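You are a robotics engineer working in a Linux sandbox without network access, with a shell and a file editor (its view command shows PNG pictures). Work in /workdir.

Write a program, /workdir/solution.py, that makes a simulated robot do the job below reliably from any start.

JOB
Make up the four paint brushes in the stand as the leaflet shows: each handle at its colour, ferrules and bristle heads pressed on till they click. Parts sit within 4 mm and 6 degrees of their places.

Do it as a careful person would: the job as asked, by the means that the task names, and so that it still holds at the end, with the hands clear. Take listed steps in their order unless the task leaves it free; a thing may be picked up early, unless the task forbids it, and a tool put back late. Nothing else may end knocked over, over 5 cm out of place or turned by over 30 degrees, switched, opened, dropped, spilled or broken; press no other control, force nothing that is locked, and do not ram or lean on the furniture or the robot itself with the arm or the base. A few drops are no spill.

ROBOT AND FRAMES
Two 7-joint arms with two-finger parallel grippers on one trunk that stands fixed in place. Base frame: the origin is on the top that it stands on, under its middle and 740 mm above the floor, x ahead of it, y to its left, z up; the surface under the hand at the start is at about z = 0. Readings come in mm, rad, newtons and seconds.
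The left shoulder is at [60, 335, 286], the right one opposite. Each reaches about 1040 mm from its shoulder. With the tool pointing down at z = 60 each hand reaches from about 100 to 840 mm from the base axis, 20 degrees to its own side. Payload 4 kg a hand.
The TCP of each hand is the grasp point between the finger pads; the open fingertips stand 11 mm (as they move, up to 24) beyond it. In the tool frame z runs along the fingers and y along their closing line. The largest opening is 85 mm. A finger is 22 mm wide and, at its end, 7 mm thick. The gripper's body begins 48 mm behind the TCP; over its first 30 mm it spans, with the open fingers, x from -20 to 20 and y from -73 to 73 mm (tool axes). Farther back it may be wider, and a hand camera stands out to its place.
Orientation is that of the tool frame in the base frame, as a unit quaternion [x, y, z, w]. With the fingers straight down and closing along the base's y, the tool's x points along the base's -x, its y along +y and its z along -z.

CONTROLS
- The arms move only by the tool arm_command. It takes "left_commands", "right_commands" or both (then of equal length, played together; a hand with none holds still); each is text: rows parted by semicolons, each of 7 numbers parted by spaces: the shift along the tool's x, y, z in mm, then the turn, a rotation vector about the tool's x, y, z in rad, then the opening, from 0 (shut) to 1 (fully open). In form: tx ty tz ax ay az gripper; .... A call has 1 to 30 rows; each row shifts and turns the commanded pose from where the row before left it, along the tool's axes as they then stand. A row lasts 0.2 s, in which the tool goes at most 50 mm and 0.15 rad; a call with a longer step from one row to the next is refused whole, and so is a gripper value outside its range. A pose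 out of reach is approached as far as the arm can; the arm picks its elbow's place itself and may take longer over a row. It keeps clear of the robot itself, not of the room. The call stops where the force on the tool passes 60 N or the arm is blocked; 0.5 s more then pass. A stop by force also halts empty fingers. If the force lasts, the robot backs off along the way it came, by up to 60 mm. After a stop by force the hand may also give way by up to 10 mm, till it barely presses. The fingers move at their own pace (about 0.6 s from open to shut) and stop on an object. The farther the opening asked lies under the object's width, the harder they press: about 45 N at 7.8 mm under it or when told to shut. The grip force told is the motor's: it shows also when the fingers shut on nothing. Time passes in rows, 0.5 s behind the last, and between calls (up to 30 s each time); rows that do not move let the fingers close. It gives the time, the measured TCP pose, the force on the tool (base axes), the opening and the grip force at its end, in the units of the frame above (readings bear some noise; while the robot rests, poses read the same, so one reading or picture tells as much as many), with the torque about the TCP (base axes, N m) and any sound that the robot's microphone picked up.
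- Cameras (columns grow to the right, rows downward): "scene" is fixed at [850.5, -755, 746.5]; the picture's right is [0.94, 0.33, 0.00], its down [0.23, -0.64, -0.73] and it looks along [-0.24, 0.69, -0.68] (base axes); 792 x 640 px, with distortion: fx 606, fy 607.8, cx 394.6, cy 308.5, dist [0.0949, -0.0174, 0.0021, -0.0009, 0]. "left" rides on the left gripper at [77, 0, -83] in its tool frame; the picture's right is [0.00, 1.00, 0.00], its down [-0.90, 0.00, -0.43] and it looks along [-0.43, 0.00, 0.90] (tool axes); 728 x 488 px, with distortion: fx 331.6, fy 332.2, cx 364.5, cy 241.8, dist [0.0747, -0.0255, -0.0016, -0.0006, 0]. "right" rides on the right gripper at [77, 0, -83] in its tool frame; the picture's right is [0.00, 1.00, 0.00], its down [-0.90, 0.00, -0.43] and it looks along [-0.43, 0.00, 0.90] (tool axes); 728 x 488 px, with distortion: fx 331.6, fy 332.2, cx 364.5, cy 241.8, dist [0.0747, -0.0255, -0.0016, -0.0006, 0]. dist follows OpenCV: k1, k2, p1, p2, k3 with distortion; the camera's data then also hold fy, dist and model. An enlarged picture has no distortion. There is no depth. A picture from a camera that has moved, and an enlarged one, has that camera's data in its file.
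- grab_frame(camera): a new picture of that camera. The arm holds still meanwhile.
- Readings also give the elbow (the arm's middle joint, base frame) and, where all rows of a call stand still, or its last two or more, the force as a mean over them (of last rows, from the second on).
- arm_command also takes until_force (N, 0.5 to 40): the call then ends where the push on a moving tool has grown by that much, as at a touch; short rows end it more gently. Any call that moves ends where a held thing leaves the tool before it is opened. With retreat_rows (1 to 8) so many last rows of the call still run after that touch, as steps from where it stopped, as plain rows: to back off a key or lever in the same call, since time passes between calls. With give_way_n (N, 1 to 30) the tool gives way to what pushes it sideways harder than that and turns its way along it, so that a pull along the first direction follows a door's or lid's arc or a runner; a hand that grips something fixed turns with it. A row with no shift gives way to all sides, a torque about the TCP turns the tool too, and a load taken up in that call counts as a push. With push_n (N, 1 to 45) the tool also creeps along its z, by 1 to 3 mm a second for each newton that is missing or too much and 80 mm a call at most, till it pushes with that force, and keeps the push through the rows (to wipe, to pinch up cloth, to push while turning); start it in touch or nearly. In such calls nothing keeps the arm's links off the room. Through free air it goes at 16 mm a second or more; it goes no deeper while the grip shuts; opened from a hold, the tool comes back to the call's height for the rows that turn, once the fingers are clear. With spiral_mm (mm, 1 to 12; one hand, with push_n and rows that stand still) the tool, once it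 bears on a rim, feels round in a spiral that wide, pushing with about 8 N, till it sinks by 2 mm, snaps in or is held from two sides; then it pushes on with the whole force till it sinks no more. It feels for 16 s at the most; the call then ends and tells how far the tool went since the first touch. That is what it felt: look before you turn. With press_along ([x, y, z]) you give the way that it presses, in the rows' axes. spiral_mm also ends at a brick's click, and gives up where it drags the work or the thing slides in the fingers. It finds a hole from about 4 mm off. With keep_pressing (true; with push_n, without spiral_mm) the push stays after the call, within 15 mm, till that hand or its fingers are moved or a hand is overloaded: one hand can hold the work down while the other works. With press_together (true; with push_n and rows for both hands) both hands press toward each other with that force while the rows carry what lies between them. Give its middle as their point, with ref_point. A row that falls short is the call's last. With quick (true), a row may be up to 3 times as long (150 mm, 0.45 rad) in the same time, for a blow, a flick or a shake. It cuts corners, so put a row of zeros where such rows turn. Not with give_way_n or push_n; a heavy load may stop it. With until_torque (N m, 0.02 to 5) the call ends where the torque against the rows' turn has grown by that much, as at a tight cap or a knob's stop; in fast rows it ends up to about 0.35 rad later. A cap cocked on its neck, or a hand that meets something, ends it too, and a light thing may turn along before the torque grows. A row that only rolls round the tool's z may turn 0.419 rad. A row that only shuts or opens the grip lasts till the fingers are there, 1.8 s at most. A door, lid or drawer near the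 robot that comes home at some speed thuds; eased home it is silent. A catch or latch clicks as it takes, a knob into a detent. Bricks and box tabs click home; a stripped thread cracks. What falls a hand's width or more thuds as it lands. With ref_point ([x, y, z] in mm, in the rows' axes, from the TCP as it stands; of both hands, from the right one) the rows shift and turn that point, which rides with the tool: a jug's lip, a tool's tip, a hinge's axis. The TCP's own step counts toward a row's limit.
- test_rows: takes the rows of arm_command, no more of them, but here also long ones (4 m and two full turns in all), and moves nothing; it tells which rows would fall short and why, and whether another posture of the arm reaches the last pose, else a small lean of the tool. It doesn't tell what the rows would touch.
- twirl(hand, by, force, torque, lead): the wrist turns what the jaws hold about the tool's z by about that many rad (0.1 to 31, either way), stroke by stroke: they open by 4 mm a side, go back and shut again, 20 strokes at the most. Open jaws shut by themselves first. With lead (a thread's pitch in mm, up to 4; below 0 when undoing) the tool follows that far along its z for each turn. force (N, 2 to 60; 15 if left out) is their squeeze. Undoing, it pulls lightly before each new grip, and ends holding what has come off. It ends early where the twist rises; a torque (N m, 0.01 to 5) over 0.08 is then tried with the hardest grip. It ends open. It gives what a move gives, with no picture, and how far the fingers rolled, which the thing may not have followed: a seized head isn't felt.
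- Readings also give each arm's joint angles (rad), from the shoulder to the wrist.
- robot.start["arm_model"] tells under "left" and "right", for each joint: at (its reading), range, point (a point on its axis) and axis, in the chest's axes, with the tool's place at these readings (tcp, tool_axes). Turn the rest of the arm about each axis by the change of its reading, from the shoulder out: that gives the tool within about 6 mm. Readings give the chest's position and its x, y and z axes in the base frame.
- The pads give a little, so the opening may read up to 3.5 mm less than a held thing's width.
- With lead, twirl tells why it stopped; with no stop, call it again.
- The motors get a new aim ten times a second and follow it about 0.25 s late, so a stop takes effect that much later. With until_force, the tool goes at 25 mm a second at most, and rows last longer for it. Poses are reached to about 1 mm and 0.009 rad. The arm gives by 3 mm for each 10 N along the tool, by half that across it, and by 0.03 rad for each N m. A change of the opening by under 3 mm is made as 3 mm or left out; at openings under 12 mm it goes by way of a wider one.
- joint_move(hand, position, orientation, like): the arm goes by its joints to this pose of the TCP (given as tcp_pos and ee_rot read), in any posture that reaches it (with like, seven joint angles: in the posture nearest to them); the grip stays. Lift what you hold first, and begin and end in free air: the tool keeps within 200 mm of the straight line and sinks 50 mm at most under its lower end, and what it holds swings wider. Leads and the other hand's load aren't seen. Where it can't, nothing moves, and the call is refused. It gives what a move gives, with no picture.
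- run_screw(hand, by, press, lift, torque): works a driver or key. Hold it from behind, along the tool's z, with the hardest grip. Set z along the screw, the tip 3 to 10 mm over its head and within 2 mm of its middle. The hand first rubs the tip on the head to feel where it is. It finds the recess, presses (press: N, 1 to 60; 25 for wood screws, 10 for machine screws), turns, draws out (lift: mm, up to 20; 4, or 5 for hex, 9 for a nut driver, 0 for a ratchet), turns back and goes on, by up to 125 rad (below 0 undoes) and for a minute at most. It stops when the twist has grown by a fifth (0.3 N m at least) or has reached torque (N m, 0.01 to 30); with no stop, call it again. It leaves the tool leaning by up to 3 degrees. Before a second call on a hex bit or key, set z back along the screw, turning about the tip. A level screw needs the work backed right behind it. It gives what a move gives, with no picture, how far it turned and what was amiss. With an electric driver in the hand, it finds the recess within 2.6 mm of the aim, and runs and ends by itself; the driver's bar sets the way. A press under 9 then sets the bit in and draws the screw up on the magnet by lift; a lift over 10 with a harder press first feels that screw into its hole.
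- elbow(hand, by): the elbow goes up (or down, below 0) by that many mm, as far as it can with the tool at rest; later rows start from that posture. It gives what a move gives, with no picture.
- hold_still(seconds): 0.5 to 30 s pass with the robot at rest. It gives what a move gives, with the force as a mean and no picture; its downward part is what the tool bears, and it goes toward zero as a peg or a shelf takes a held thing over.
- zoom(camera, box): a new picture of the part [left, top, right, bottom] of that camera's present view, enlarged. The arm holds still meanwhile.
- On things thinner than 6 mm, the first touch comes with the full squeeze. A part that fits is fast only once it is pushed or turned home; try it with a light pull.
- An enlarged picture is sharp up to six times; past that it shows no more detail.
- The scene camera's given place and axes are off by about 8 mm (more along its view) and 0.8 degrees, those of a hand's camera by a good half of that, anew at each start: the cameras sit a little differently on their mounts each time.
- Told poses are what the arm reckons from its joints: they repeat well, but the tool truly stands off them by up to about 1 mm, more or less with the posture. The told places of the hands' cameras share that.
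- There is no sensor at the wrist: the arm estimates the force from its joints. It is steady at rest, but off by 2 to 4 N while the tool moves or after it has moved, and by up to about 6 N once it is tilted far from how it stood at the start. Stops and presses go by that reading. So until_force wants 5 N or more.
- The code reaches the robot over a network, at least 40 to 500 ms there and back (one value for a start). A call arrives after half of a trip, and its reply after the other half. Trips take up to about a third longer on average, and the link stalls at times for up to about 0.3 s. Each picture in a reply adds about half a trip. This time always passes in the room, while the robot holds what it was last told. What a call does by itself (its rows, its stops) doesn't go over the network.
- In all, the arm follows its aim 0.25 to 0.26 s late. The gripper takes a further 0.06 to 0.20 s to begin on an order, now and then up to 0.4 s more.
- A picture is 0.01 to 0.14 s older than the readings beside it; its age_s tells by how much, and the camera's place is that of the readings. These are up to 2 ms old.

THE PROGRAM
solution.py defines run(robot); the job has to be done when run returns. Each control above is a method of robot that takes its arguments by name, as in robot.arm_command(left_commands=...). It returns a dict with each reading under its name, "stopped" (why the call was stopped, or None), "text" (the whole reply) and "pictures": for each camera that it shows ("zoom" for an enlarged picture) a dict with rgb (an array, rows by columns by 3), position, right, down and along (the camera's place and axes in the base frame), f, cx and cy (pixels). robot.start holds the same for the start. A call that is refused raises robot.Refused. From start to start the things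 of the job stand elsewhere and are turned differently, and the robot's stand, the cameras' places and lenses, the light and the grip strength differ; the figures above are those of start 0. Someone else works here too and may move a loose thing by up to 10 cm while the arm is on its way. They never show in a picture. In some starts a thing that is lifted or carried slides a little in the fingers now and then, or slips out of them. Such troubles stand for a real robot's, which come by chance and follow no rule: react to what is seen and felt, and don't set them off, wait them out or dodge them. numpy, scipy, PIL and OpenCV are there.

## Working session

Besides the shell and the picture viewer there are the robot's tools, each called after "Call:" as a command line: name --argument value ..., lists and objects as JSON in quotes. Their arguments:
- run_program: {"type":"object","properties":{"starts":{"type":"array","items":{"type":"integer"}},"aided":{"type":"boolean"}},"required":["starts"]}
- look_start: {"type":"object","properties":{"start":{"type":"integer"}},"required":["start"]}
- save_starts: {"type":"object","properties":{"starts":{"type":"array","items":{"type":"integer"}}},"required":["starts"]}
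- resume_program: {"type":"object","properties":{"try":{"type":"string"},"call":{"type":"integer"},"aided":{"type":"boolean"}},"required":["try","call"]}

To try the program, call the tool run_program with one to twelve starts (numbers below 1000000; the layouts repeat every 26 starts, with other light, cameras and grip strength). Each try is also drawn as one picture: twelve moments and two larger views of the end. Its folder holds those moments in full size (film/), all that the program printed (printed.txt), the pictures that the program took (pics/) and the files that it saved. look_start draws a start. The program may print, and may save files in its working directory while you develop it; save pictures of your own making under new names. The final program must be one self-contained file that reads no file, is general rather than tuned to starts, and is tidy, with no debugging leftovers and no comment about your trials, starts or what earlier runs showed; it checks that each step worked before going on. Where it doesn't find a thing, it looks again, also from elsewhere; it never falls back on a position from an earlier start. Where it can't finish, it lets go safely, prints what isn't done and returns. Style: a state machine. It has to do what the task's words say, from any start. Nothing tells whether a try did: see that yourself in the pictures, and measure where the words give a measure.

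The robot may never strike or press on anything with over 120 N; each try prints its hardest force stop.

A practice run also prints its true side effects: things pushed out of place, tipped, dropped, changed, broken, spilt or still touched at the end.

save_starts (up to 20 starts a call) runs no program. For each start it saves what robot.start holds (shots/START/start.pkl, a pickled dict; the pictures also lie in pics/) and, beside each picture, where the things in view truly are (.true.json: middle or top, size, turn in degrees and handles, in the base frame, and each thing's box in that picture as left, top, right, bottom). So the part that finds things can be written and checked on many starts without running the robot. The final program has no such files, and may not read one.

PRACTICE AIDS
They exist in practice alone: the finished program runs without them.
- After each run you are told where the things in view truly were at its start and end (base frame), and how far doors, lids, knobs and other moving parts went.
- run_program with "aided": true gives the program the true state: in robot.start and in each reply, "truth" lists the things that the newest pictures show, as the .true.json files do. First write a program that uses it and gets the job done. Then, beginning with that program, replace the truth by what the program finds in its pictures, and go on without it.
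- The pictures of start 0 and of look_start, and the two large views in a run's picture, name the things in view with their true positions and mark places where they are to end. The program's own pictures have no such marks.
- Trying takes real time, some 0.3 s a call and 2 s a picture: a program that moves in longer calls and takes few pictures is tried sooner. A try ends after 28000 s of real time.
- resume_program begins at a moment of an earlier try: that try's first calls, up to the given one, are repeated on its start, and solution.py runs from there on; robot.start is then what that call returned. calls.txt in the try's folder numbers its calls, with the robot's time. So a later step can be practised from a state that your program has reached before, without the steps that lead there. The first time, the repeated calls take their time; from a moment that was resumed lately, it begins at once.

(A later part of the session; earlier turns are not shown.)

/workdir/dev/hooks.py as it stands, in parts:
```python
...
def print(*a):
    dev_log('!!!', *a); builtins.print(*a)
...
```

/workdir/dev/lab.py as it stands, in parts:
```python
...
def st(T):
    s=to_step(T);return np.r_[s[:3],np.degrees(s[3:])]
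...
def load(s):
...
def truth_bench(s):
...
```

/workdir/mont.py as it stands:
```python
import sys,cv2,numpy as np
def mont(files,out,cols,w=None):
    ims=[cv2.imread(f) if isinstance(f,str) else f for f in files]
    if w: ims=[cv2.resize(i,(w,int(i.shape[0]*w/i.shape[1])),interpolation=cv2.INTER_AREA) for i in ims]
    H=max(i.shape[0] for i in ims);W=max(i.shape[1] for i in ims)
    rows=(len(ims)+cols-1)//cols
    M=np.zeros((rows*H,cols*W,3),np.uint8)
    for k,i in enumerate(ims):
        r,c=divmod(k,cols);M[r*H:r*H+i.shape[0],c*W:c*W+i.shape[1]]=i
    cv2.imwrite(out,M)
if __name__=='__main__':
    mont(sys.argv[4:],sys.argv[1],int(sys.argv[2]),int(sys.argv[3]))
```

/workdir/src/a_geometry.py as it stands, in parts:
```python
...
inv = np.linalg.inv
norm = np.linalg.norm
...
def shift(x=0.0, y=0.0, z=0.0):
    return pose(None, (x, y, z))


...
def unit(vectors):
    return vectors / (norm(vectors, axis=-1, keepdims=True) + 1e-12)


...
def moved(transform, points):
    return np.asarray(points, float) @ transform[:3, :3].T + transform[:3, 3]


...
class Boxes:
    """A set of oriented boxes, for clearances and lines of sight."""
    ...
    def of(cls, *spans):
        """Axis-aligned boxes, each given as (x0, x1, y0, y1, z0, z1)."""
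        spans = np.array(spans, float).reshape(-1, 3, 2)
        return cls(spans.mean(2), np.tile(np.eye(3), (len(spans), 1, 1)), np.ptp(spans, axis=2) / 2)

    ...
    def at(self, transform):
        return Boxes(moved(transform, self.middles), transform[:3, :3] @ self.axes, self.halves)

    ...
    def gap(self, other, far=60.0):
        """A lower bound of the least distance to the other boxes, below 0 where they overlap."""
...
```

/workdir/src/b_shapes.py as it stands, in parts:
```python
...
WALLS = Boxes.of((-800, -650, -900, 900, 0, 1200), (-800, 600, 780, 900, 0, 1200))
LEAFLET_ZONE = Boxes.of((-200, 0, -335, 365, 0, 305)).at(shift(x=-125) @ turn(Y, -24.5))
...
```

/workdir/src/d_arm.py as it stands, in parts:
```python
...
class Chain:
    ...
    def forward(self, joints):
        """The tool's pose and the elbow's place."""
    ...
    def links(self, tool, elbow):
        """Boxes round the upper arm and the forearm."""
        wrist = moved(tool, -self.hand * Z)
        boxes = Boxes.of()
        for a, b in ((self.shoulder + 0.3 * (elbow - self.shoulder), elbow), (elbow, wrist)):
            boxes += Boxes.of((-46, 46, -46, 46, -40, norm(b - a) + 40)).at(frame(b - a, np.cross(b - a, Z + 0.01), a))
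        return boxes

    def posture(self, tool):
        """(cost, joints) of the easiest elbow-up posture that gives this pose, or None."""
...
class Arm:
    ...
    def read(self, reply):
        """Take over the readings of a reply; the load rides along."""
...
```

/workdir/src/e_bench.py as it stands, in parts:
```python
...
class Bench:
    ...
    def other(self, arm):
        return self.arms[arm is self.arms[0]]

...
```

View /workdir/m1.png

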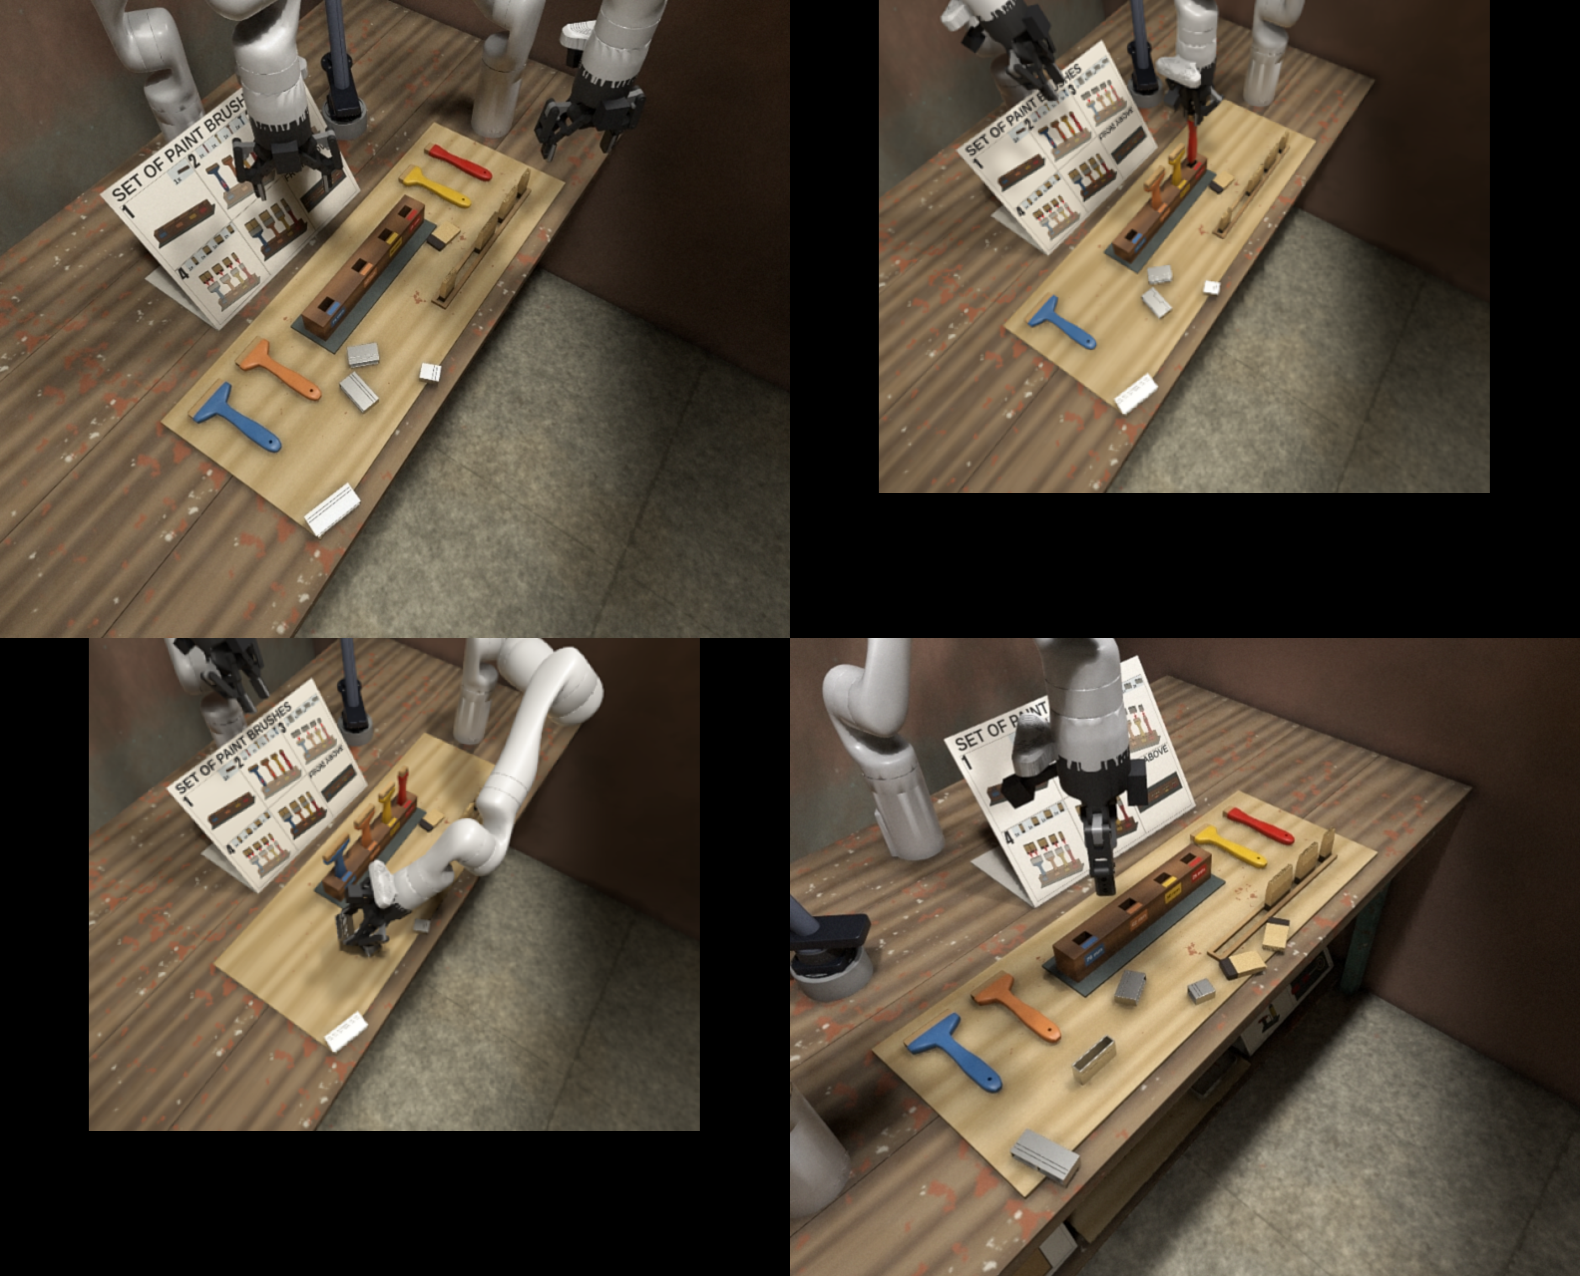

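```bash
cd /workdir && cat > dev/t13.py <<'E'
exec(open('/workdir/dev/lab.py').read())
b=truth_bench(0);print(b.arms[0].chain.limits.T, b.arms[0].chain.signs,b.arms[1].chain.signs)
rows=[]
for f in glob.glob('runs/014_*/trace.txt'):
    for l in open(f):
        a=b.arms[l.split()[1]=='r'];q=np.array(eval(l.split(' q ')[1]));T,e=a.chain.forward(q);p=a.chain.posture(T)
        if not p: continue
        w=moved(T,-a.chain.hand*Z)-a.chain.shoulder;line=unit(w);up=unit(Z-line*line[2]);d=e-a.chain.shoulder
        sw=np.arctan2(d@np.cross(line,up),d@up)*a.side
        e2=a.chain.forward(p[1])[1]
        rows.append([sw,np.arctan2(w[1],w[0])*a.side,norm(w),line[2],T[:3,2]@np.cross(line,up)*a.side,norm(e-e2),e[2]-e2[2],q[3]])
R=np.array(rows);print(len(R),'elbow err pct',np.percentile(R[:,5],[50,90,99,100]),'dz',np.percentile(R[:,6],[0,1,10,50,100]))
for lo in np.arange(-1.5,1.2,.2):
    m=(R[:,1]>lo)&(R[:,1]<lo+.2)
    if m.sum()>3: print('az %.1f n %d sw'%(lo+.1,m.sum()),np.percentile(R[m,0],[2,25,50,75,98]))
A=np.c_[np.ones(len(R)),R[:,1],R[:,4],R[:,1]*R[:,3]];c=np.linalg.lstsq(A,R[:,0],rcond=None)[0];print(c,np.std(A@c-R[:,0]),np.std(R[:,0]))
out=[]
for f in sorted(glob.glob('runs/01[34]_*/fits/*.pkl')):
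    d=pickle.load(open(f,'rb'))
    if d['tag']=='grip':
        h=shift(z={'handle':81,'ferrule':17,'head':34}[d['name'].split()[-1]]);s=st(inv(d['guess']@h)@d['pose']@h)
        if norm(s[:3])>3 or norm(s[3:])>3.5: print(f[5:],d['name'],s)
E
python dev/t13.py; grep -h -E "^(press|eased|harder|spiral)" runs/014_start{9,11}/log.txt | head -40; grep -h "^press.*True" runs/014_*/log.txt | awk '{print $2}' | sort | uniq -c; grep -c -E "harder|spiral" runs/014_*/log.txt | tr '\n' ' '
```

```text
[[-3.05 -2.2  -3.05  0.03 -3.05 -2.04 -3.05]
 [ 3.05  2.2   3.05  2.53  3.05  2.04  3.05]] [-1.  1.  1.  1.  1.  1.  1.] [ 1.  1. -1.  1. -1.  1. -1.]
4210 elbow err pct [ 32.01 106.82 205.76 408.17] dz [-162.84  -89.12  -27.56   -2.27   44.38]
az -1.4 n 7 sw [-0.51 -0.5  -0.5  -0.49 -0.49]
az -1.2 n 151 sw [-0.96 -0.56 -0.48 -0.36 -0.04]
az -1.0 n 152 sw [-0.6  -0.54 -0.36 -0.17  0.37]
az -0.8 n 1072 sw [-0.52 -0.3  -0.12 -0.01  0.65]
az -0.6 n 666 sw [-0.66 -0.19 -0.06  0.03  0.16]
az -0.4 n 784 sw [-0.87 -0.37 -0.18 -0.05  0.46]
az -0.2 n 669 sw [-0.74 -0.27 -0.09  0.03  0.3 ]
az -0.0 n 386 sw [-0.76 -0.33 -0.16 -0.    0.11]
az 0.2 n 206 sw [-1.21 -0.3  -0.14 -0.05  0.22]
az 0.4 n 53 sw [-0.56 -0.08 -0.03  0.01  0.46]
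az 0.6 n 39 sw [-0.51 -0.46 -0.42  0.42  0.49]
az 0.8 n 18 sw [0.12 0.14 0.17 0.25 0.28]
az 1.2 n 4 sw [-0.43 -0.42 -0.37 -0.32 -0.32]
[-0.04  0.38 -0.32 -0.6 ] 0.2612272035649815 0.2822769200617691
013_start3/fits/022.pkl blue handle [ 3.32 -0.22  2.07 -0.23 -3.47 -0.1 ]
013_start3/fits/028.pkl orange handle [ 0.1  -1.32 -2.96  4.44  0.25 -0.01]
013_start3/fits/029.pkl orange handle [ 4.27  0.09  2.68 -0.02 -3.48  0.33]
013_start3/fits/077.pkl first twin head [ 0.64 -1.56 -0.24  0.17 -0.09 -4.26]
013_start3/fits/080.pkl first twin head [ 0.47 -0.21 -5.2  -0.62 -0.59 -0.2 ]
013_start5/fits/017.pkl red handle [-4.71 -0.63  2.95 -0.41  1.32  0.17]
013_start5/fits/029.pkl orange handle [ 4.07 -0.49  2.25 -0.42 -5.33  0.15]
013_start7/fits/016.pkl orange handle [-0.05 -0.75 -2.76  3.55 -0.16 -0.28]
013_start7/fits/026.pkl yellow handle [-0.28 -0.42 -2.07  3.86 -0.24 -0.05]
013_start8/fits/017.pkl orange handle [ 7.15 -0.02  2.52 -0.03 -3.79 -0.01]
013_start8/fits/045.pkl medium ferrule [-0.15 -2.44 -2.91  0.45 -0.17  0.25]
014_start12/fits/034.pkl red handle [-0.29 -5.19 -0.18  6.45 -0.24  0.03]
014_start14/fits/042.pkl wide ferrule [-1.26 -0.14 -4.03  0.27 -0.63  0.14]
014_start15/fits/022.pkl blue handle [-3.52 -0.18  3.87 -0.18 -0.71  0.24]
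014_start15/fits/049.pkl narrow ferrule [ 0.33 -0.07 -3.78  0.15 -0.38 -0.05]
press 16 [-0.2 -2.  15.6] False [ 0.8 -0.2 -0.3] [ 0.1  0.1 -0. ]
press 26 [-0.1 -3.1 25.9] False [ 0.6  1.1 -0.9] [ 0.1  0.7 -0. ]
press 36 [ 0.2 -2.5 35.5] True [ 0.8  0.9 -1.6] [-0.2  0.3  0.1]
eased [ 1.5 -1.4  6.2] [ 1.   0.4 -1.3]
press 16 [-2.2 -1.5 15.2] False [ 0.   0.  -0.3] [0.1 0.3 0. ]
press 26 [-2.  -1.8 26.2] False [ 0.5  0.3 -0.7] [ 0.1  0.4 -0.1]
press 36 [-2.1 -1.9 35.6] False [ 1.   0.7 -1. ] [-0.4  0.3  0.1]
press 45 [-1.9 -2.  44.8] True [ 1.5  0.8 -1.9] [ 0.1  0.3 -0.3]
eased [ 0.1 -0.9  5.3] [ 0.3  0.  -1.4]
press 16 [-1.2 -2.9 14.5] False [ 0.4  0.1 -0.3] [0.2 0.2 0.1]
press 26 [-1.9 -2.9 26.3] True [ 0.4  0.6 -1.4] [ 0.1 -0.1 -0.4]
eased [-0.7 -1.4  6.8] [ 0.3 -0.2 -1.4]
press 16 [-1.  -0.8 16.6] False [ 1.5 -0.6 -0.5] [ 0.1 -0.1  0. ]
press 26 [ 0.  -1.2 26.1] True [-0.1 -0.1 -1.5] [ 0.1 -0.2  0. ]
eased [ 1.1 -1.4  5.6] [ 0.2  0.1 -1.3]
press 16 [ 1.  -0.9 13.9] True [ 0.  -0.2 -4.4] [ 0.4 -0.1  0. ]
eased [ 0.8 -2.1  5.7] [-0.2  0.2 -4.4]
press 16 [-1.  -0.9 13.9] False [ 1.4  0.3 -7.5] [ 0.   0.5 -0. ]
press 26 [ 0.4  0.1 25.2] False [ 0.6 -0.5 -8.8] [-0.6 -0.5  0.1]
press 36 [ 0.9  0.1 36.7] True [ -0.1  -1.7 -13.1] [0.1 0.  0. ]
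eased [ 1.  -2.2  5.6] [ -0.2  -0.3 -13.2]
press 16 [-0.4 -0.9 15.5] False [ 1.4 -1.2 -7. ] [-0.5  0.3 -0.2]
press 26 [-0.1 -3.  25.4] True [  0.3   0.2 -11.6] [-0.  -0.5  0. ]
eased [ 0.3 -2.1  4.7] [  0.4  -0.7 -11.5]
press 16 [-1.1 -0.7 15.4] False [ 0.9 -0.8 -7.1] [-0.5  0.6  0.5]
press 26 [-0.8 -1.5 25.6] True [  0.    0.1 -11.7] [ 0.1 -0.4 -0.5]
eased [-0.3 -1.6  6.2] [ -0.4  -0.6 -11.8]
press 16 [-1.  -1.9 15.7] False [-0.5 -1.4 -1.7] [ 0.5 -0.1 -0.4]
press 26 [-2.5 -3.8 27.4] True [ 0.9 -0.5 -6.4] [0. 0. 0.]
eased [-0.7 -1.7  5.5] [ 0.7 -0.1 -6.2]
press 16 [-1.2 -2.2 15.8] False [ 0.   0.2 -0.5] [-0.2  0.3  0.4]
press 26 [-1.2 -2.6 25.4] False [ 1.2  0.  -0.8] [ 0.1  0.1 -0.3]
press 36 [-1.  -3.4 35.7] True [ 0.5  0.6 -1.5] [-0.   0.7 -0.2]
eased [ 0.5 -0.1  6.3] [ 0.8  0.5 -1.3]
press 16 [ 0.2 -2.8 15.9] False [ 0.2  0.2 -0.3] [0.1 0.1 0. ]
press 26 [-0.3 -2.9 25.8] False [ 0.7  0.2 -0.2] [ 0.1  0.2 -0.1]
press 36 [ 0.2 -2.7 34.4] False [ 1.2  0.9 -1. ] [-0.1  0.6  0.1]
press 45 [ 0.4 -1.2 44.8] True [ 1.1  0.5 -2. ] [ 0.3  0.6 -0. ]
eased [ 1.2 -1.1  5. ] [ 0.9  0.9 -1.7]
press 16 [-0.4  0.3 14.5] False [ 0.8 -0.8 -0.6] [ 0.  -0.4 -0.1]
      9 16
     48 26
     20 36
      7 45
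runs/014_start1/log.txt:0 runs/014_start10/log.txt:0 runs/014_start11/log.txt:0 runs/014_start12/log.txt:0 runs/014_start13/log.txt:0 runs/014_start14/log.txt:0 runs/014_start15/log.txt:0 runs/014_start16/log.txt:0 runs/014_start2/log.txt:0 runs/014_start9/log.txt:0 
```

```bash
cd /workdir && cat > dev/t14.py <<'E'
exec(open('/workdir/dev/lab.py').read())
b=truth_bench(0);big=[];ds=[]
for run in sorted(glob.glob(sys.argv[1])):
    B=pickle.load(open(run+'/fits/001.pkl','rb'))['B'];last={};g=[];cur={}
    for l in open(run+'/trace.txt'):
        a=b.arms[l.split()[1]=='r'];q=np.array(eval(l.split(' q ')[1]));T,e=a.chain.forward(q);p=a.chain.posture(T)
        w=moved(T,-a.chain.hand*Z)-a.chain.shoulder;line=unit(w);up=unit(Z-line*line[2])
        S=lambda e:np.arctan2((e-a.chain.shoulder)@np.cross(line,up),(e-a.chain.shoulder)@up)*a.side
        sw=S(e);L=a.chain.links(T,e);cur[a]=L;n=int(l.split()[0])
        g.append((L.gap(WALLS.at(B),300),L.gap(LEAFLET_ZONE.at(B),300),L.gap(Boxes.of((-80,70,-70,70,0,1200)),300),L.gap(cur.get(b.other(a),Boxes.of()),300),n))
        if a in last:
            ds.append(sw-last[a][0])
            if abs(sw-last[a][0])>.6: big.append((run[5:],n,a.name,'%.2f->%.2f plan %.2f'%(last[a][0],sw,S(a.chain.forward(p[1])[1]) if p else 9),last[a][1],q))
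        last[a]=sw,q
    g=np.array(g);print(run,'wall/leaflet/mast/other',*['%d@%d'%(g[:,k].min(),g[g[:,k].argmin(),4]) for k in range(4)])
print(len(big))
for x in big[::max(1,len(big)//14)]: print(*x)
E
python dev/t14.py 'runs/014_*'
```

```text
runs/014_start1 wall/leaflet/mast/other -20@419 25@507 117@11 174@11
runs/014_start10 wall/leaflet/mast/other 25@184 23@342 37@9 91@47
runs/014_start11 wall/leaflet/mast/other 0@20 -11@552 19@277 73@298
runs/014_start12 wall/leaflet/mast/other 21@358 20@191 40@431 149@0
runs/014_start13 wall/leaflet/mast/other 21@3 21@62 70@8 170@10
runs/014_start14 wall/leaflet/mast/other 11@193 -1@358 23@285 79@95
runs/014_start15 wall/leaflet/mast/other 9@199 35@486 24@287 79@84
runs/014_start16 wall/leaflet/mast/other -26@3 49@343 -19@4 69@124
runs/014_start2 wall/leaflet/mast/other -19@403 47@494 -83@4 69@133
runs/014_start9 wall/leaflet/mast/other 4@131 20@198 -36@271 64@319
103
014_start1 15 left 0.39->-0.34 plan -0.04 [ 0.8   0.78  0.55  0.92 -0.34  1.56 -2.83] [ 0.26  0.82 -0.39  0.88  0.12  1.56  1.04]
014_start10 13 left 0.44->-0.28 plan -0.04 [ 0.89  0.88  0.58  0.59 -0.36  1.95 -2.73] [ 0.45  0.81 -0.31  0.84  0.1   1.7   1.21]
014_start11 231 left -0.45->0.20 plan -0.02 [-0.33  1.12 -0.46  0.87 -0.38  1.3  -1.35] [-0.3  -0.34 -0.26  1.91 -0.34  1.33 -2.28]
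014_start11 337 right 0.49->-0.35 plan -0.02 [ 0.56  1.02  0.61  1.11 -1.38  1.32 -1.25] [ 0.81 -0.38  0.39  1.92 -0.05  1.29 -2.56]
014_start12 14 left 0.50->-0.21 plan -0.03 [ 1.    0.76  0.72  1.01 -0.46  1.57 -2.84] [ 0.39  0.71 -0.25  1.06 -0.01  1.46  1.  ]
014_start12 362 right 0.31->-0.49 plan -0.02 [-0.51 -0.36 -0.38  1.9  -0.42  1.4  -2.11] [ 0.04  0.92 -0.58  1.25  0.5   1.09  1.06]
014_start13 25 right -0.20->-0.86 plan -0.02 [ 0.46  0.35 -0.5   2.1   0.94  0.52 -1.7 ] [-0.26  0.7  -1.34  1.44  0.6   1.32  0.37]
014_start14 17 left -0.89->-0.02 plan -0.02 [ 0.12  0.95 -1.04  0.9   0.63  1.77  2.34] [-0.2  -0.   -0.26  1.66 -0.09  1.51 -0.86]
014_start14 304 left -0.08->-0.80 plan -0.05 [-0.4   0.14 -0.31  1.51 -0.29  1.48 -1.62] [ 0.95  1.26 -0.8   0.59  0.62  1.36  0.98]
014_start15 260 left 0.20->-0.57 plan -0.03 [-0.31 -0.34 -0.26  1.91 -0.35  1.34 -2.27] [ 0.7   1.04 -0.63  1.06  0.58  1.2  -0.1 ]
014_start15 534 right -0.71->0.02 plan -0.02 [-0.01  1.1  -0.78  1.07 -0.08  0.84  1.31] [ 0.06 -0.32 -0.05  1.92 -0.29  1.34 -2.19]
014_start16 355 right -0.64->-0.03 plan -0.02 [-0.35  1.18 -0.67  1.01 -0.37  1.12  1.79] [ 0.17 -0.1   0.07  1.76 -0.3   1.34 -2.02]
014_start2 235 left -0.76->0.23 plan -0.02 [-0.02  1.14 -0.82  1.04 -0.04  0.84  1.31] [ 0.   -0.56 -0.1   2.01 -0.29  1.44 -2.37]
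014_start9 197 left 0.12->-1.05 plan -0.03 [ 0.24  0.97  0.18  1.09 -0.15  1.1  -2.43] [-0.42  1.22 -1.12  0.96  0.33  1.13  1.39]
014_start9 294 left -1.26->0.32 plan -0.02 [-0.51  1.35 -1.3   0.87  0.46  1.3   1.39] [-0.57 -0.3  -0.53  1.84 -0.35  1.34 -1.97]
```

```bash
cd /workdir && ls && wc -l src/* dev/* && cat src/a_geometry.py src/d_arm.py
```

```text
all.txt
build.py
dev
ed.py
lg.sh
m1.png
m2.png
mont.py
o1.txt
o2.txt
pics
runs
shots
show.py
show2.py
solution.py
src
start0
trc.sh
   150 src/a_geometry.py
   255 src/b_shapes.py
   437 src/c_vision.py
   257 src/d_arm.py
   217 src/e_bench.py
   304 src/f_planner.py
   393 src/g_machine.py
    28 dev/cal.pkl
    60 dev/collect.py
    45 dev/hooks.py
    12 dev/k.py
   111 dev/lab.py
    24 dev/meas.py
   103 dev/partfits.pkl
    58 dev/standfits.pkl
    28 dev/t1.py
    20 dev/t10.py
     5 dev/t11.py
     7 dev/t12.py
    22 dev/t13.py
    17 dev/t14.py
    18 dev/t2.py
    44 dev/t3.py
    29 dev/t4.py
    22 dev/t5.py
    18 dev/t6.py
    18 dev/t7.py
    10 dev/t8.py
    18 dev/t9.py
   145 dev/x0.py
    30 dev/x1.py
  2905 total
"""Make up four paint brushes in their stand: handles, then ferrules, then bristle heads.

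A part that lies flat is picked up by its sides and passed to the other hand, which
takes it from its top end by its faces; a part that stands is taken that way at once.
All poses come from fitting edge models of the things to the cameras' pictures.
Lengths are in mm; poses are 4 x 4 matrices, in the base frame unless said otherwise.
"""
import copy
import itertools
from dataclasses import dataclass, replace
from enum import Enum, auto
from functools import cached_property, lru_cache

import cv2
import numpy as np
from scipy.ndimage import gaussian_filter1d
from scipy.optimize import least_squares
from scipy.spatial import ConvexHull
from scipy.spatial.transform import Rotation


# ---------------------------------------------------------------- geometry

X, Y, Z = np.eye(3)
inv = np.linalg.inv
norm = np.linalg.norm


def pose(rotation=None, origin=(0, 0, 0)):
    result = np.eye(4)
    if rotation is not None:
        result[:3, :3] = rotation
    result[:3, 3] = origin
    return result


def shift(x=0.0, y=0.0, z=0.0):
    return pose(None, (x, y, z))


def rotation(vector):
    return cv2.Rodrigues(np.array(vector, float))[0]


def turn(axis, degrees):
    return pose(rotation(np.radians(degrees) * np.asarray(axis)))


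def unit(vectors):
    return vectors / (norm(vectors, axis=-1, keepdims=True) + 1e-12)


def turn_onto(a, b):
    """The least turn that takes one direction to another."""
    return pose(rotation(unit(np.cross(a, b)) * np.arctan2(norm(np.cross(a, b)), a @ b)))


def frame(z, y, origin=(0, 0, 0)):
    """The pose with this z axis, and its y axis as near to y as can be."""
    z = unit(np.asarray(z, float))
    x = unit(np.cross(y, z))
    return pose(np.column_stack([x, np.cross(z, x), z]), origin)


def moved(transform, points):
    return np.asarray(points, float) @ transform[:3, :3].T + transform[:3, 3]


def from_step(step):
    """The pose of six numbers: a shift and a rotation vector."""
    return pose(rotation(step[3:]), step[:3])


def to_step(transform):
    return np.r_[transform[:3, 3], Rotation.from_matrix(transform[:3, :3]).as_rotvec()]


def spread(mm, degrees):
    """Standard deviations of a step; each argument is one number or three."""
    return np.r_[np.broadcast_to(mm, 3), np.radians(np.broadcast_to(degrees, 3))]


def distance(a, b):
    """How far two poses lie apart, in mm and degrees."""
    step = to_step(inv(a) @ b)
    return np.array([norm(step[:3]), np.degrees(norm(step[3:]))])


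def between(a, b, share):
    step = to_step(inv(a) @ b)
    return a @ from_step(step * share)


class Boxes:
    """A set of oriented boxes, for clearances and lines of sight."""

    def __init__(self, middles, axes, halves):
        self.middles, self.axes, self.halves = middles, axes, halves

    @classmethod
    def of(cls, *spans):
        """Axis-aligned boxes, each given as (x0, x1, y0, y1, z0, z1)."""
        spans = np.array(spans, float).reshape(-1, 3, 2)
        return cls(spans.mean(2), np.tile(np.eye(3), (len(spans), 1, 1)), np.ptp(spans, axis=2) / 2)

    @classmethod
    def union(cls, sets):
        return sum(sets, cls.of())

    def at(self, transform):
        return Boxes(moved(transform, self.middles), transform[:3, :3] @ self.axes, self.halves)

    def grown(self, by):
        return Boxes(self.middles, self.axes, self.halves + by)

    def __add__(self, other):
        return Boxes(np.r_[self.middles, other.middles], np.r_[self.axes, other.axes],
                     np.r_[self.halves, other.halves])

    def corners(self, count=2):
        """The corners, or a grid of so many points along each side."""
        signs = np.stack(np.meshgrid(*[np.linspace(-1, 1, count)] * 3), -1).reshape(-1, 3)
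        offsets = np.einsum("bij,bcj->bci", self.axes, signs * self.halves[:, None])
        return (self.middles[:, None] + offsets).reshape(-1, 3)

    def gap(self, other, far=60.0):
        """A lower bound of the least distance to the other boxes, below 0 where they overlap."""
        apart = other.middles[None] - self.middles[:, None]
        reach = norm(self.halves, axis=1)[:, None] + norm(other.halves, axis=1)
        i, j = np.nonzero(norm(apart, axis=2) - reach < far)
        if not len(i):
            return far
        a, b = self.axes[i], other.axes[j]
        rows_a, rows_b = a.transpose(0, 2, 1), b.transpose(0, 2, 1)
        across = np.cross(rows_a[:, :, None], rows_b[:, None]).reshape(-1, 9, 3)
        across = np.where(norm(across, axis=2, keepdims=True) > 1e-3, unit(across), rows_a[:, :1])
        ways = np.concatenate([rows_a, rows_b, across], axis=1)
        gaps = (np.abs(ways @ apart[i, j][..., None]) - np.abs(ways @ a) @ self.halves[i][..., None]
                - np.abs(ways @ b) @ other.halves[j][..., None])
        return min(far, gaps.max(axis=1).min())

    def hide(self, points, eye):
        """Which of the points cannot be seen from the eye."""
        start = np.einsum("pbi,bij->pbj", points[:, None] - self.middles, self.axes)
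        ray = np.einsum("pi,bij->pbj", eye - points, self.axes) + 1e-9
        first, second = (-self.halves - start) / ray, (self.halves - start) / ray
        enter, leave = np.minimum(first, second).max(2), np.maximum(first, second).min(2)
        return ((np.maximum(enter, 0) < leave) & (leave < 1)).any(1)


# ---------------------------------------------------------------- the arms

class Trouble(Exception):
    """A step did not work; the state machine makes things safe and tries again."""


class Chain:
    """The kinematics of one arm."""

    SWIVELS = np.radians(np.arange(-50, 51, 10))

    def __init__(self, model, chest):
        self.points, self.axes = [], []
        undo = chest
        for point, axis, angle in zip(model["point"], model["axis"], model["at"]):
            axis = unit(np.array(axis))
            self.points.append(moved(undo, point))
            self.axes.append(undo[:3, :3] @ axis)
            undo = undo @ self.about(np.array(point), axis, -angle)
        self.zero = undo @ pose(np.array(model["tool_axes"]).T, model["tcp"])
        self.signs = np.sign([axis[1] + axis[2] for axis in self.axes])
        self.limits = np.array(model["range"])
        self.shoulder = np.r_[self.points[0][:2], self.points[1][2]]
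        self.upper, self.fore, self.hand = np.diff([self.points[k][2] for k in (1, 3, 5)] + [self.zero[2, 3]])

    @staticmethod
    def about(point, axis, angle):
        spin = rotation(axis * angle)
        return pose(spin, point - spin @ point)

    def forward(self, joints):
        """The tool's pose and the elbow's place."""
        total = np.eye(4)
        for k in range(7):
            if k == 3:
                elbow = moved(total, self.points[3])
            total = total @ self.about(self.points[k], self.axes[k], joints[k])
        return total @ self.zero, elbow

    def links(self, tool, elbow):
        """Boxes round the upper arm and the forearm."""
        wrist = moved(tool, -self.hand * Z)
        boxes = Boxes.of()
        for a, b in ((self.shoulder + 0.3 * (elbow - self.shoulder), elbow), (elbow, wrist)):
            boxes += Boxes.of((-46, 46, -46, 46, -40, norm(b - a) + 40)).at(frame(b - a, np.cross(b - a, Z + 0.01), a))
        return boxes

    def posture(self, tool):
        """(cost, joints) of the easiest elbow-up posture that gives this pose, or None."""
        to_wrist = moved(tool, -self.hand * Z) - self.shoulder
        cosine = (to_wrist @ to_wrist - self.upper ** 2 - self.fore ** 2) / (2 * self.upper * self.fore)
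        if not np.cos(self.limits[3, 1] - 0.06) < cosine < np.cos(0.3):
            return None
        bend, line = np.arccos(cosine), unit(to_wrist)
        up = unit(Z - line * line[2])
        out = np.outer(np.cos(self.SWIVELS), up) + np.outer(np.sin(self.SWIVELS), np.cross(line, up))
        raised = np.arctan2(self.fore * np.sin(bend), self.upper + self.fore * cosine)
        z, y = line * np.cos(raised) + out * np.sin(raised), np.cross(out, line)
        upper = np.stack([np.cross(y, z), y, z], axis=2)
        wrist = (upper @ rotation(bend * Y)).transpose(0, 2, 1) @ tool[:3, :3] @ self.zero[:3, :3].T
        ahead, back = self.euler(upper, 1), self.euler(upper, -1)
        shoulder = np.where(np.abs(ahead[:, 2:]) < np.pi / 2, ahead, back)
        joints = np.column_stack([shoulder, np.full(len(out), bend), self.euler(wrist, 1)]) * self.signs
        room = np.delete(np.minimum(joints - self.limits[:, 0], self.limits[:, 1] - joints), 3, axis=1).min(1)
        cost = (np.abs(self.SWIVELS) + 3 * np.maximum(0, 0.4 - room) + 3 * np.maximum(0, 0.5 - joints[:, 5])
                + 3 * max(0, 0.6 - bend, bend - 2.3) + 0.1 * np.abs(joints[:, 6]))
        cost[(room < 0.08) | (joints[:, 5] < 0.2) | (np.abs(joints[:, 4]) > 2.3)] = np.inf
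        best = cost.argmin()
        return (cost[best], joints[best]) if np.isfinite(cost[best]) else None

    @staticmethod
    def euler(turns, branch):
        """Angles about z, y and z again."""
        return np.column_stack([np.arctan2(branch * turns[:, 1, 2], branch * turns[:, 0, 2]),
                                branch * np.arccos(np.clip(turns[:, 2, 2], -1, 1)),
                                np.arctan2(branch * turns[:, 2, 1], -branch * turns[:, 2, 0])])

    def effort(self, *tools):
        """The cost of going through these nearby poses in one posture; infinite if out of reach."""
        postures = []
        for tool in tools:
            postures.append(self.posture(tool))
            if postures[-1] is None or abs(postures[-1][1][6] - postures[0][1][6]) > 1.5:
                return np.inf
        return max(cost for cost, _ in postures)


FULL_OPENING = 85.0


def tip_reach(opening):
    """How far the fingertips stand beyond the TCP."""
    return np.sqrt(57.5 ** 2 - (opening / 2 - 5.5) ** 2) - 33


@lru_cache(maxsize=None)
def finger_boxes(opening):
    tip, pad = tip_reach(opening), opening / 2
    pieces = ((11, 7, 38, 0), (9, 13, 40, 6), (15, 31, 64, 36))
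    return Boxes.of(*[(-half, half, side * pad, side * (pad + thick), tip - rear, tip - front)
                      for side in (-1, 1) for half, thick, rear, front in pieces])


HAND_BODY = Boxes.of((-20, 20, -73, 73, -92, -44), (-38, 38, -42, 42, -140, -72), (-43, 43, -43, 43, -350, -140),
                     (-58, -35, -17, 17, -130, -78), (66, 104, -14, 14, -120, -74), (35, 76, -46, 46, -168, -118))


def hand_boxes(opening):
    return finger_boxes(round(opening)) + HAND_BODY


class Arm:
    """One arm with its gripper: its readings and its plain moves.

    grip is the load's pose in the tool frame; way_out leads back to free air from a tight spot.
    """

    def __init__(self, robot, name):
        start = robot.start
        self.robot, self.name = robot, name
        self.side = 1 if name == "left" else -1
        self.chain = Chain(start["arm_model"][name], pose(np.array(start["chest axes"]).T, start["chest position"]))
        self.load = self.grip = self.way_out = None
        self.parked = self.clicked = False
        self.read(start)
        self.asked = FULL_OPENING
        self.camera = Camera(robot, name, self)

    def read(self, reply):
        """Take over the readings of a reply; the load rides along."""
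        get = lambda key: reply[f"{self.name}_{key}"]
        self.tool = pose(Rotation.from_quat(get("ee_rot")).as_matrix(), get("tcp_pos"))
        self.joints, self.elbow = np.array(get("joint angles")), np.array(get("elbow"))
        self.force, self.opening = np.array(get("contact_force")), get("width")
        self.clicked |= any(sound in reply["text"].partition("heard:")[2] for sound in ("snap", "click"))
        if self.load:
            self.load.pose = self.tool @ self.grip
        dev_reply(self, reply)  #DEV
        return reply

    def boxes(self):
        return hand_boxes(self.opening).at(self.tool) + self.chain.links(self.tool, self.elbow)

    def own_blockers(self):
        """The pieces of the hand that its own camera has in front of it."""
        return (finger_boxes(int(self.opening + 1.5)) + Boxes.of((-20, 20, -73, 73, -92, -44))).at(self.tool)

    def send(self, steps, **options):
        """Play rows, in as many calls as they need; returns the last reply."""
        for first in range(0, len(steps), 30):
            rows = (" ".join(f"{value:.5f}" for value in (*step, self.asked / FULL_OPENING))
                    for step in steps[first:first + 30])
            reply = self.read(self.robot.arm_command(**{f"{self.name}_commands": ";".join(rows)}, **options))
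            if reply["stopped"]:
                break
        if self.load and self.opening < 4:
            raise Trouble(f"the {self.load.name} slipped out of the {self.name} hand")
        return reply

    def steps_along(self, poses, pace):
        """Rows from the present pose through the given ones, easing in and out."""
        poses = [self.tool, *poses]
        legs = [to_step(inv(a) @ b) for a, b in zip(poses, poses[1:])]
        marks = np.cumsum([0] + [max(norm(leg[:3]) / pace, norm(leg[3:]) / 0.14, 1e-6) for leg in legs])
        count = int(np.ceil(marks[-1] + 1.2)) if marks[-1] > 0.2 else 1
        speeds = np.ones(count)
        speeds[0], speeds[-1] = 0.5, 0.3
        places = np.interp(np.cumsum(speeds) / speeds.sum() * marks[-1], marks, np.arange(len(poses)))
        legs_at = np.minimum(places.astype(int), len(legs) - 1)
        way = [self.tool] + [poses[k] @ from_step(legs[k] * (place - k)) for k, place in zip(legs_at, places)]
        return [to_step(inv(a) @ b) for a, b in zip(way, way[1:])]

    def move(self, *poses, pace=45.0):
        """Go through free air by way of these poses."""
        reply = self.send(self.steps_along(poses, pace) + [np.zeros(6)])
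        if reply["stopped"]:
            raise Trouble(f"the {self.name} arm was stopped: {reply['stopped']}")

    def settle(self, goal, tolerance=0.4):
        """Go to a nearby pose and trim what is left over."""
        for _ in range(3):
            left = to_step(inv(self.tool) @ goal)
            if norm(left[:3]) < tolerance and norm(left[3:]) < tolerance / 80:
                return
            self.move(goal, pace=25.0)
        if norm(self.tool[:3, 3] - goal[:3, 3]) > 3:
            raise Trouble(f"the {self.name} hand did not get to its place")

    def feel(self, goal, force, pace=5.0):
        """Go straight toward a pose until something is touched; returns the distance left."""
        self.send(self.steps_along([goal], pace), until_force=force)
        return norm(goal[:3, 3] - self.tool[:3, 3])

    @property
    def down(self):
        return -self.tool[2, :3]

    def push(self, force, step=np.zeros(6), **options):
        self.send([step / 3] * 3 + [np.zeros(6)] * 4, push_n=force, press_along=self.down.tolist(), **options)

    def press_home(self):
        """Press down by stages until it clicks, and ease off again; the arm bends aside, which is made up for."""
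        start, down, trim, bend = self.tool, self.down, np.zeros(6), np.zeros(6)
        for force in (16, 26, 36, 45, 45):
            if not self.clicked:
                self.push(force, -bend * force - trim)
                trim, off = -bend * force, to_step(inv(start) @ self.tool)
                off[:3] -= down * (off[:3] @ down)
                bend = (off - trim) / force
                dev_log("press", force, self.force, self.clicked, (self.tool - start)[:3, 3], np.degrees(off[3:]))  #DEV
        for _ in range(6):
            if not self.clicked and 30 < self.force[2] < 52:
                self.move(shift(z=-2) @ self.tool)
                dev_log("harder", self.force, self.clicked)  #DEV
        if self.force[2] > 10:
            self.push(6, -trim)
            dev_log("eased", self.force, (self.tool - start)[:3, 3])  #DEV

    def set_jaws(self, opening):
        opening = float(np.clip(opening, 0, FULL_OPENING))
        if opening != self.asked or abs(opening - self.opening) > 3:
            self.asked = opening
            self.send([np.zeros(6)])

    def take(self, part, width):
        """Shut the jaws on a part, which squares itself between the pads."""
        self.set_jaws(0)
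        if not -4 < self.opening - width < 2.5:
            raise Trouble(f"the {self.name} hand shut to {self.opening:.0f} mm on the {part.name}, not {width:.0f}")
        grip = inv(self.tool) @ part.pose
        middle = moved(inv(self.tool), part.middle)
        closing = max((*grip[:3, :3].T, *-grip[:3, :3].T), key=lambda axis: axis[1])
        self.load, self.grip = part, shift(*middle * (1, 0, 1)) @ turn_onto(closing, Y) @ shift(*-middle) @ grip

    def carrying(self, place):
        """The tool's pose that puts the load at this one."""
        return place @ inv(self.grip)

    def back_out(self):
        goal, self.way_out = self.way_out, None
        if goal is not None:
            self.move(goal, pace=20.0)

    def release(self, opening):
        self.load = None
        self.set_jaws(opening)

    def take_posture(self, goal, joints):
        """Go to a pose in the given posture, if the arm finds a way of its own."""
        try:
            self.read(self.robot.joint_move(hand=self.name, position=goal[:3, 3].tolist(), like=joints.tolist(),
                                            orientation=Rotation.from_matrix(goal[:3, :3]).as_quat().tolist()))
        except self.robot.Refused:
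            return False
        return True
```

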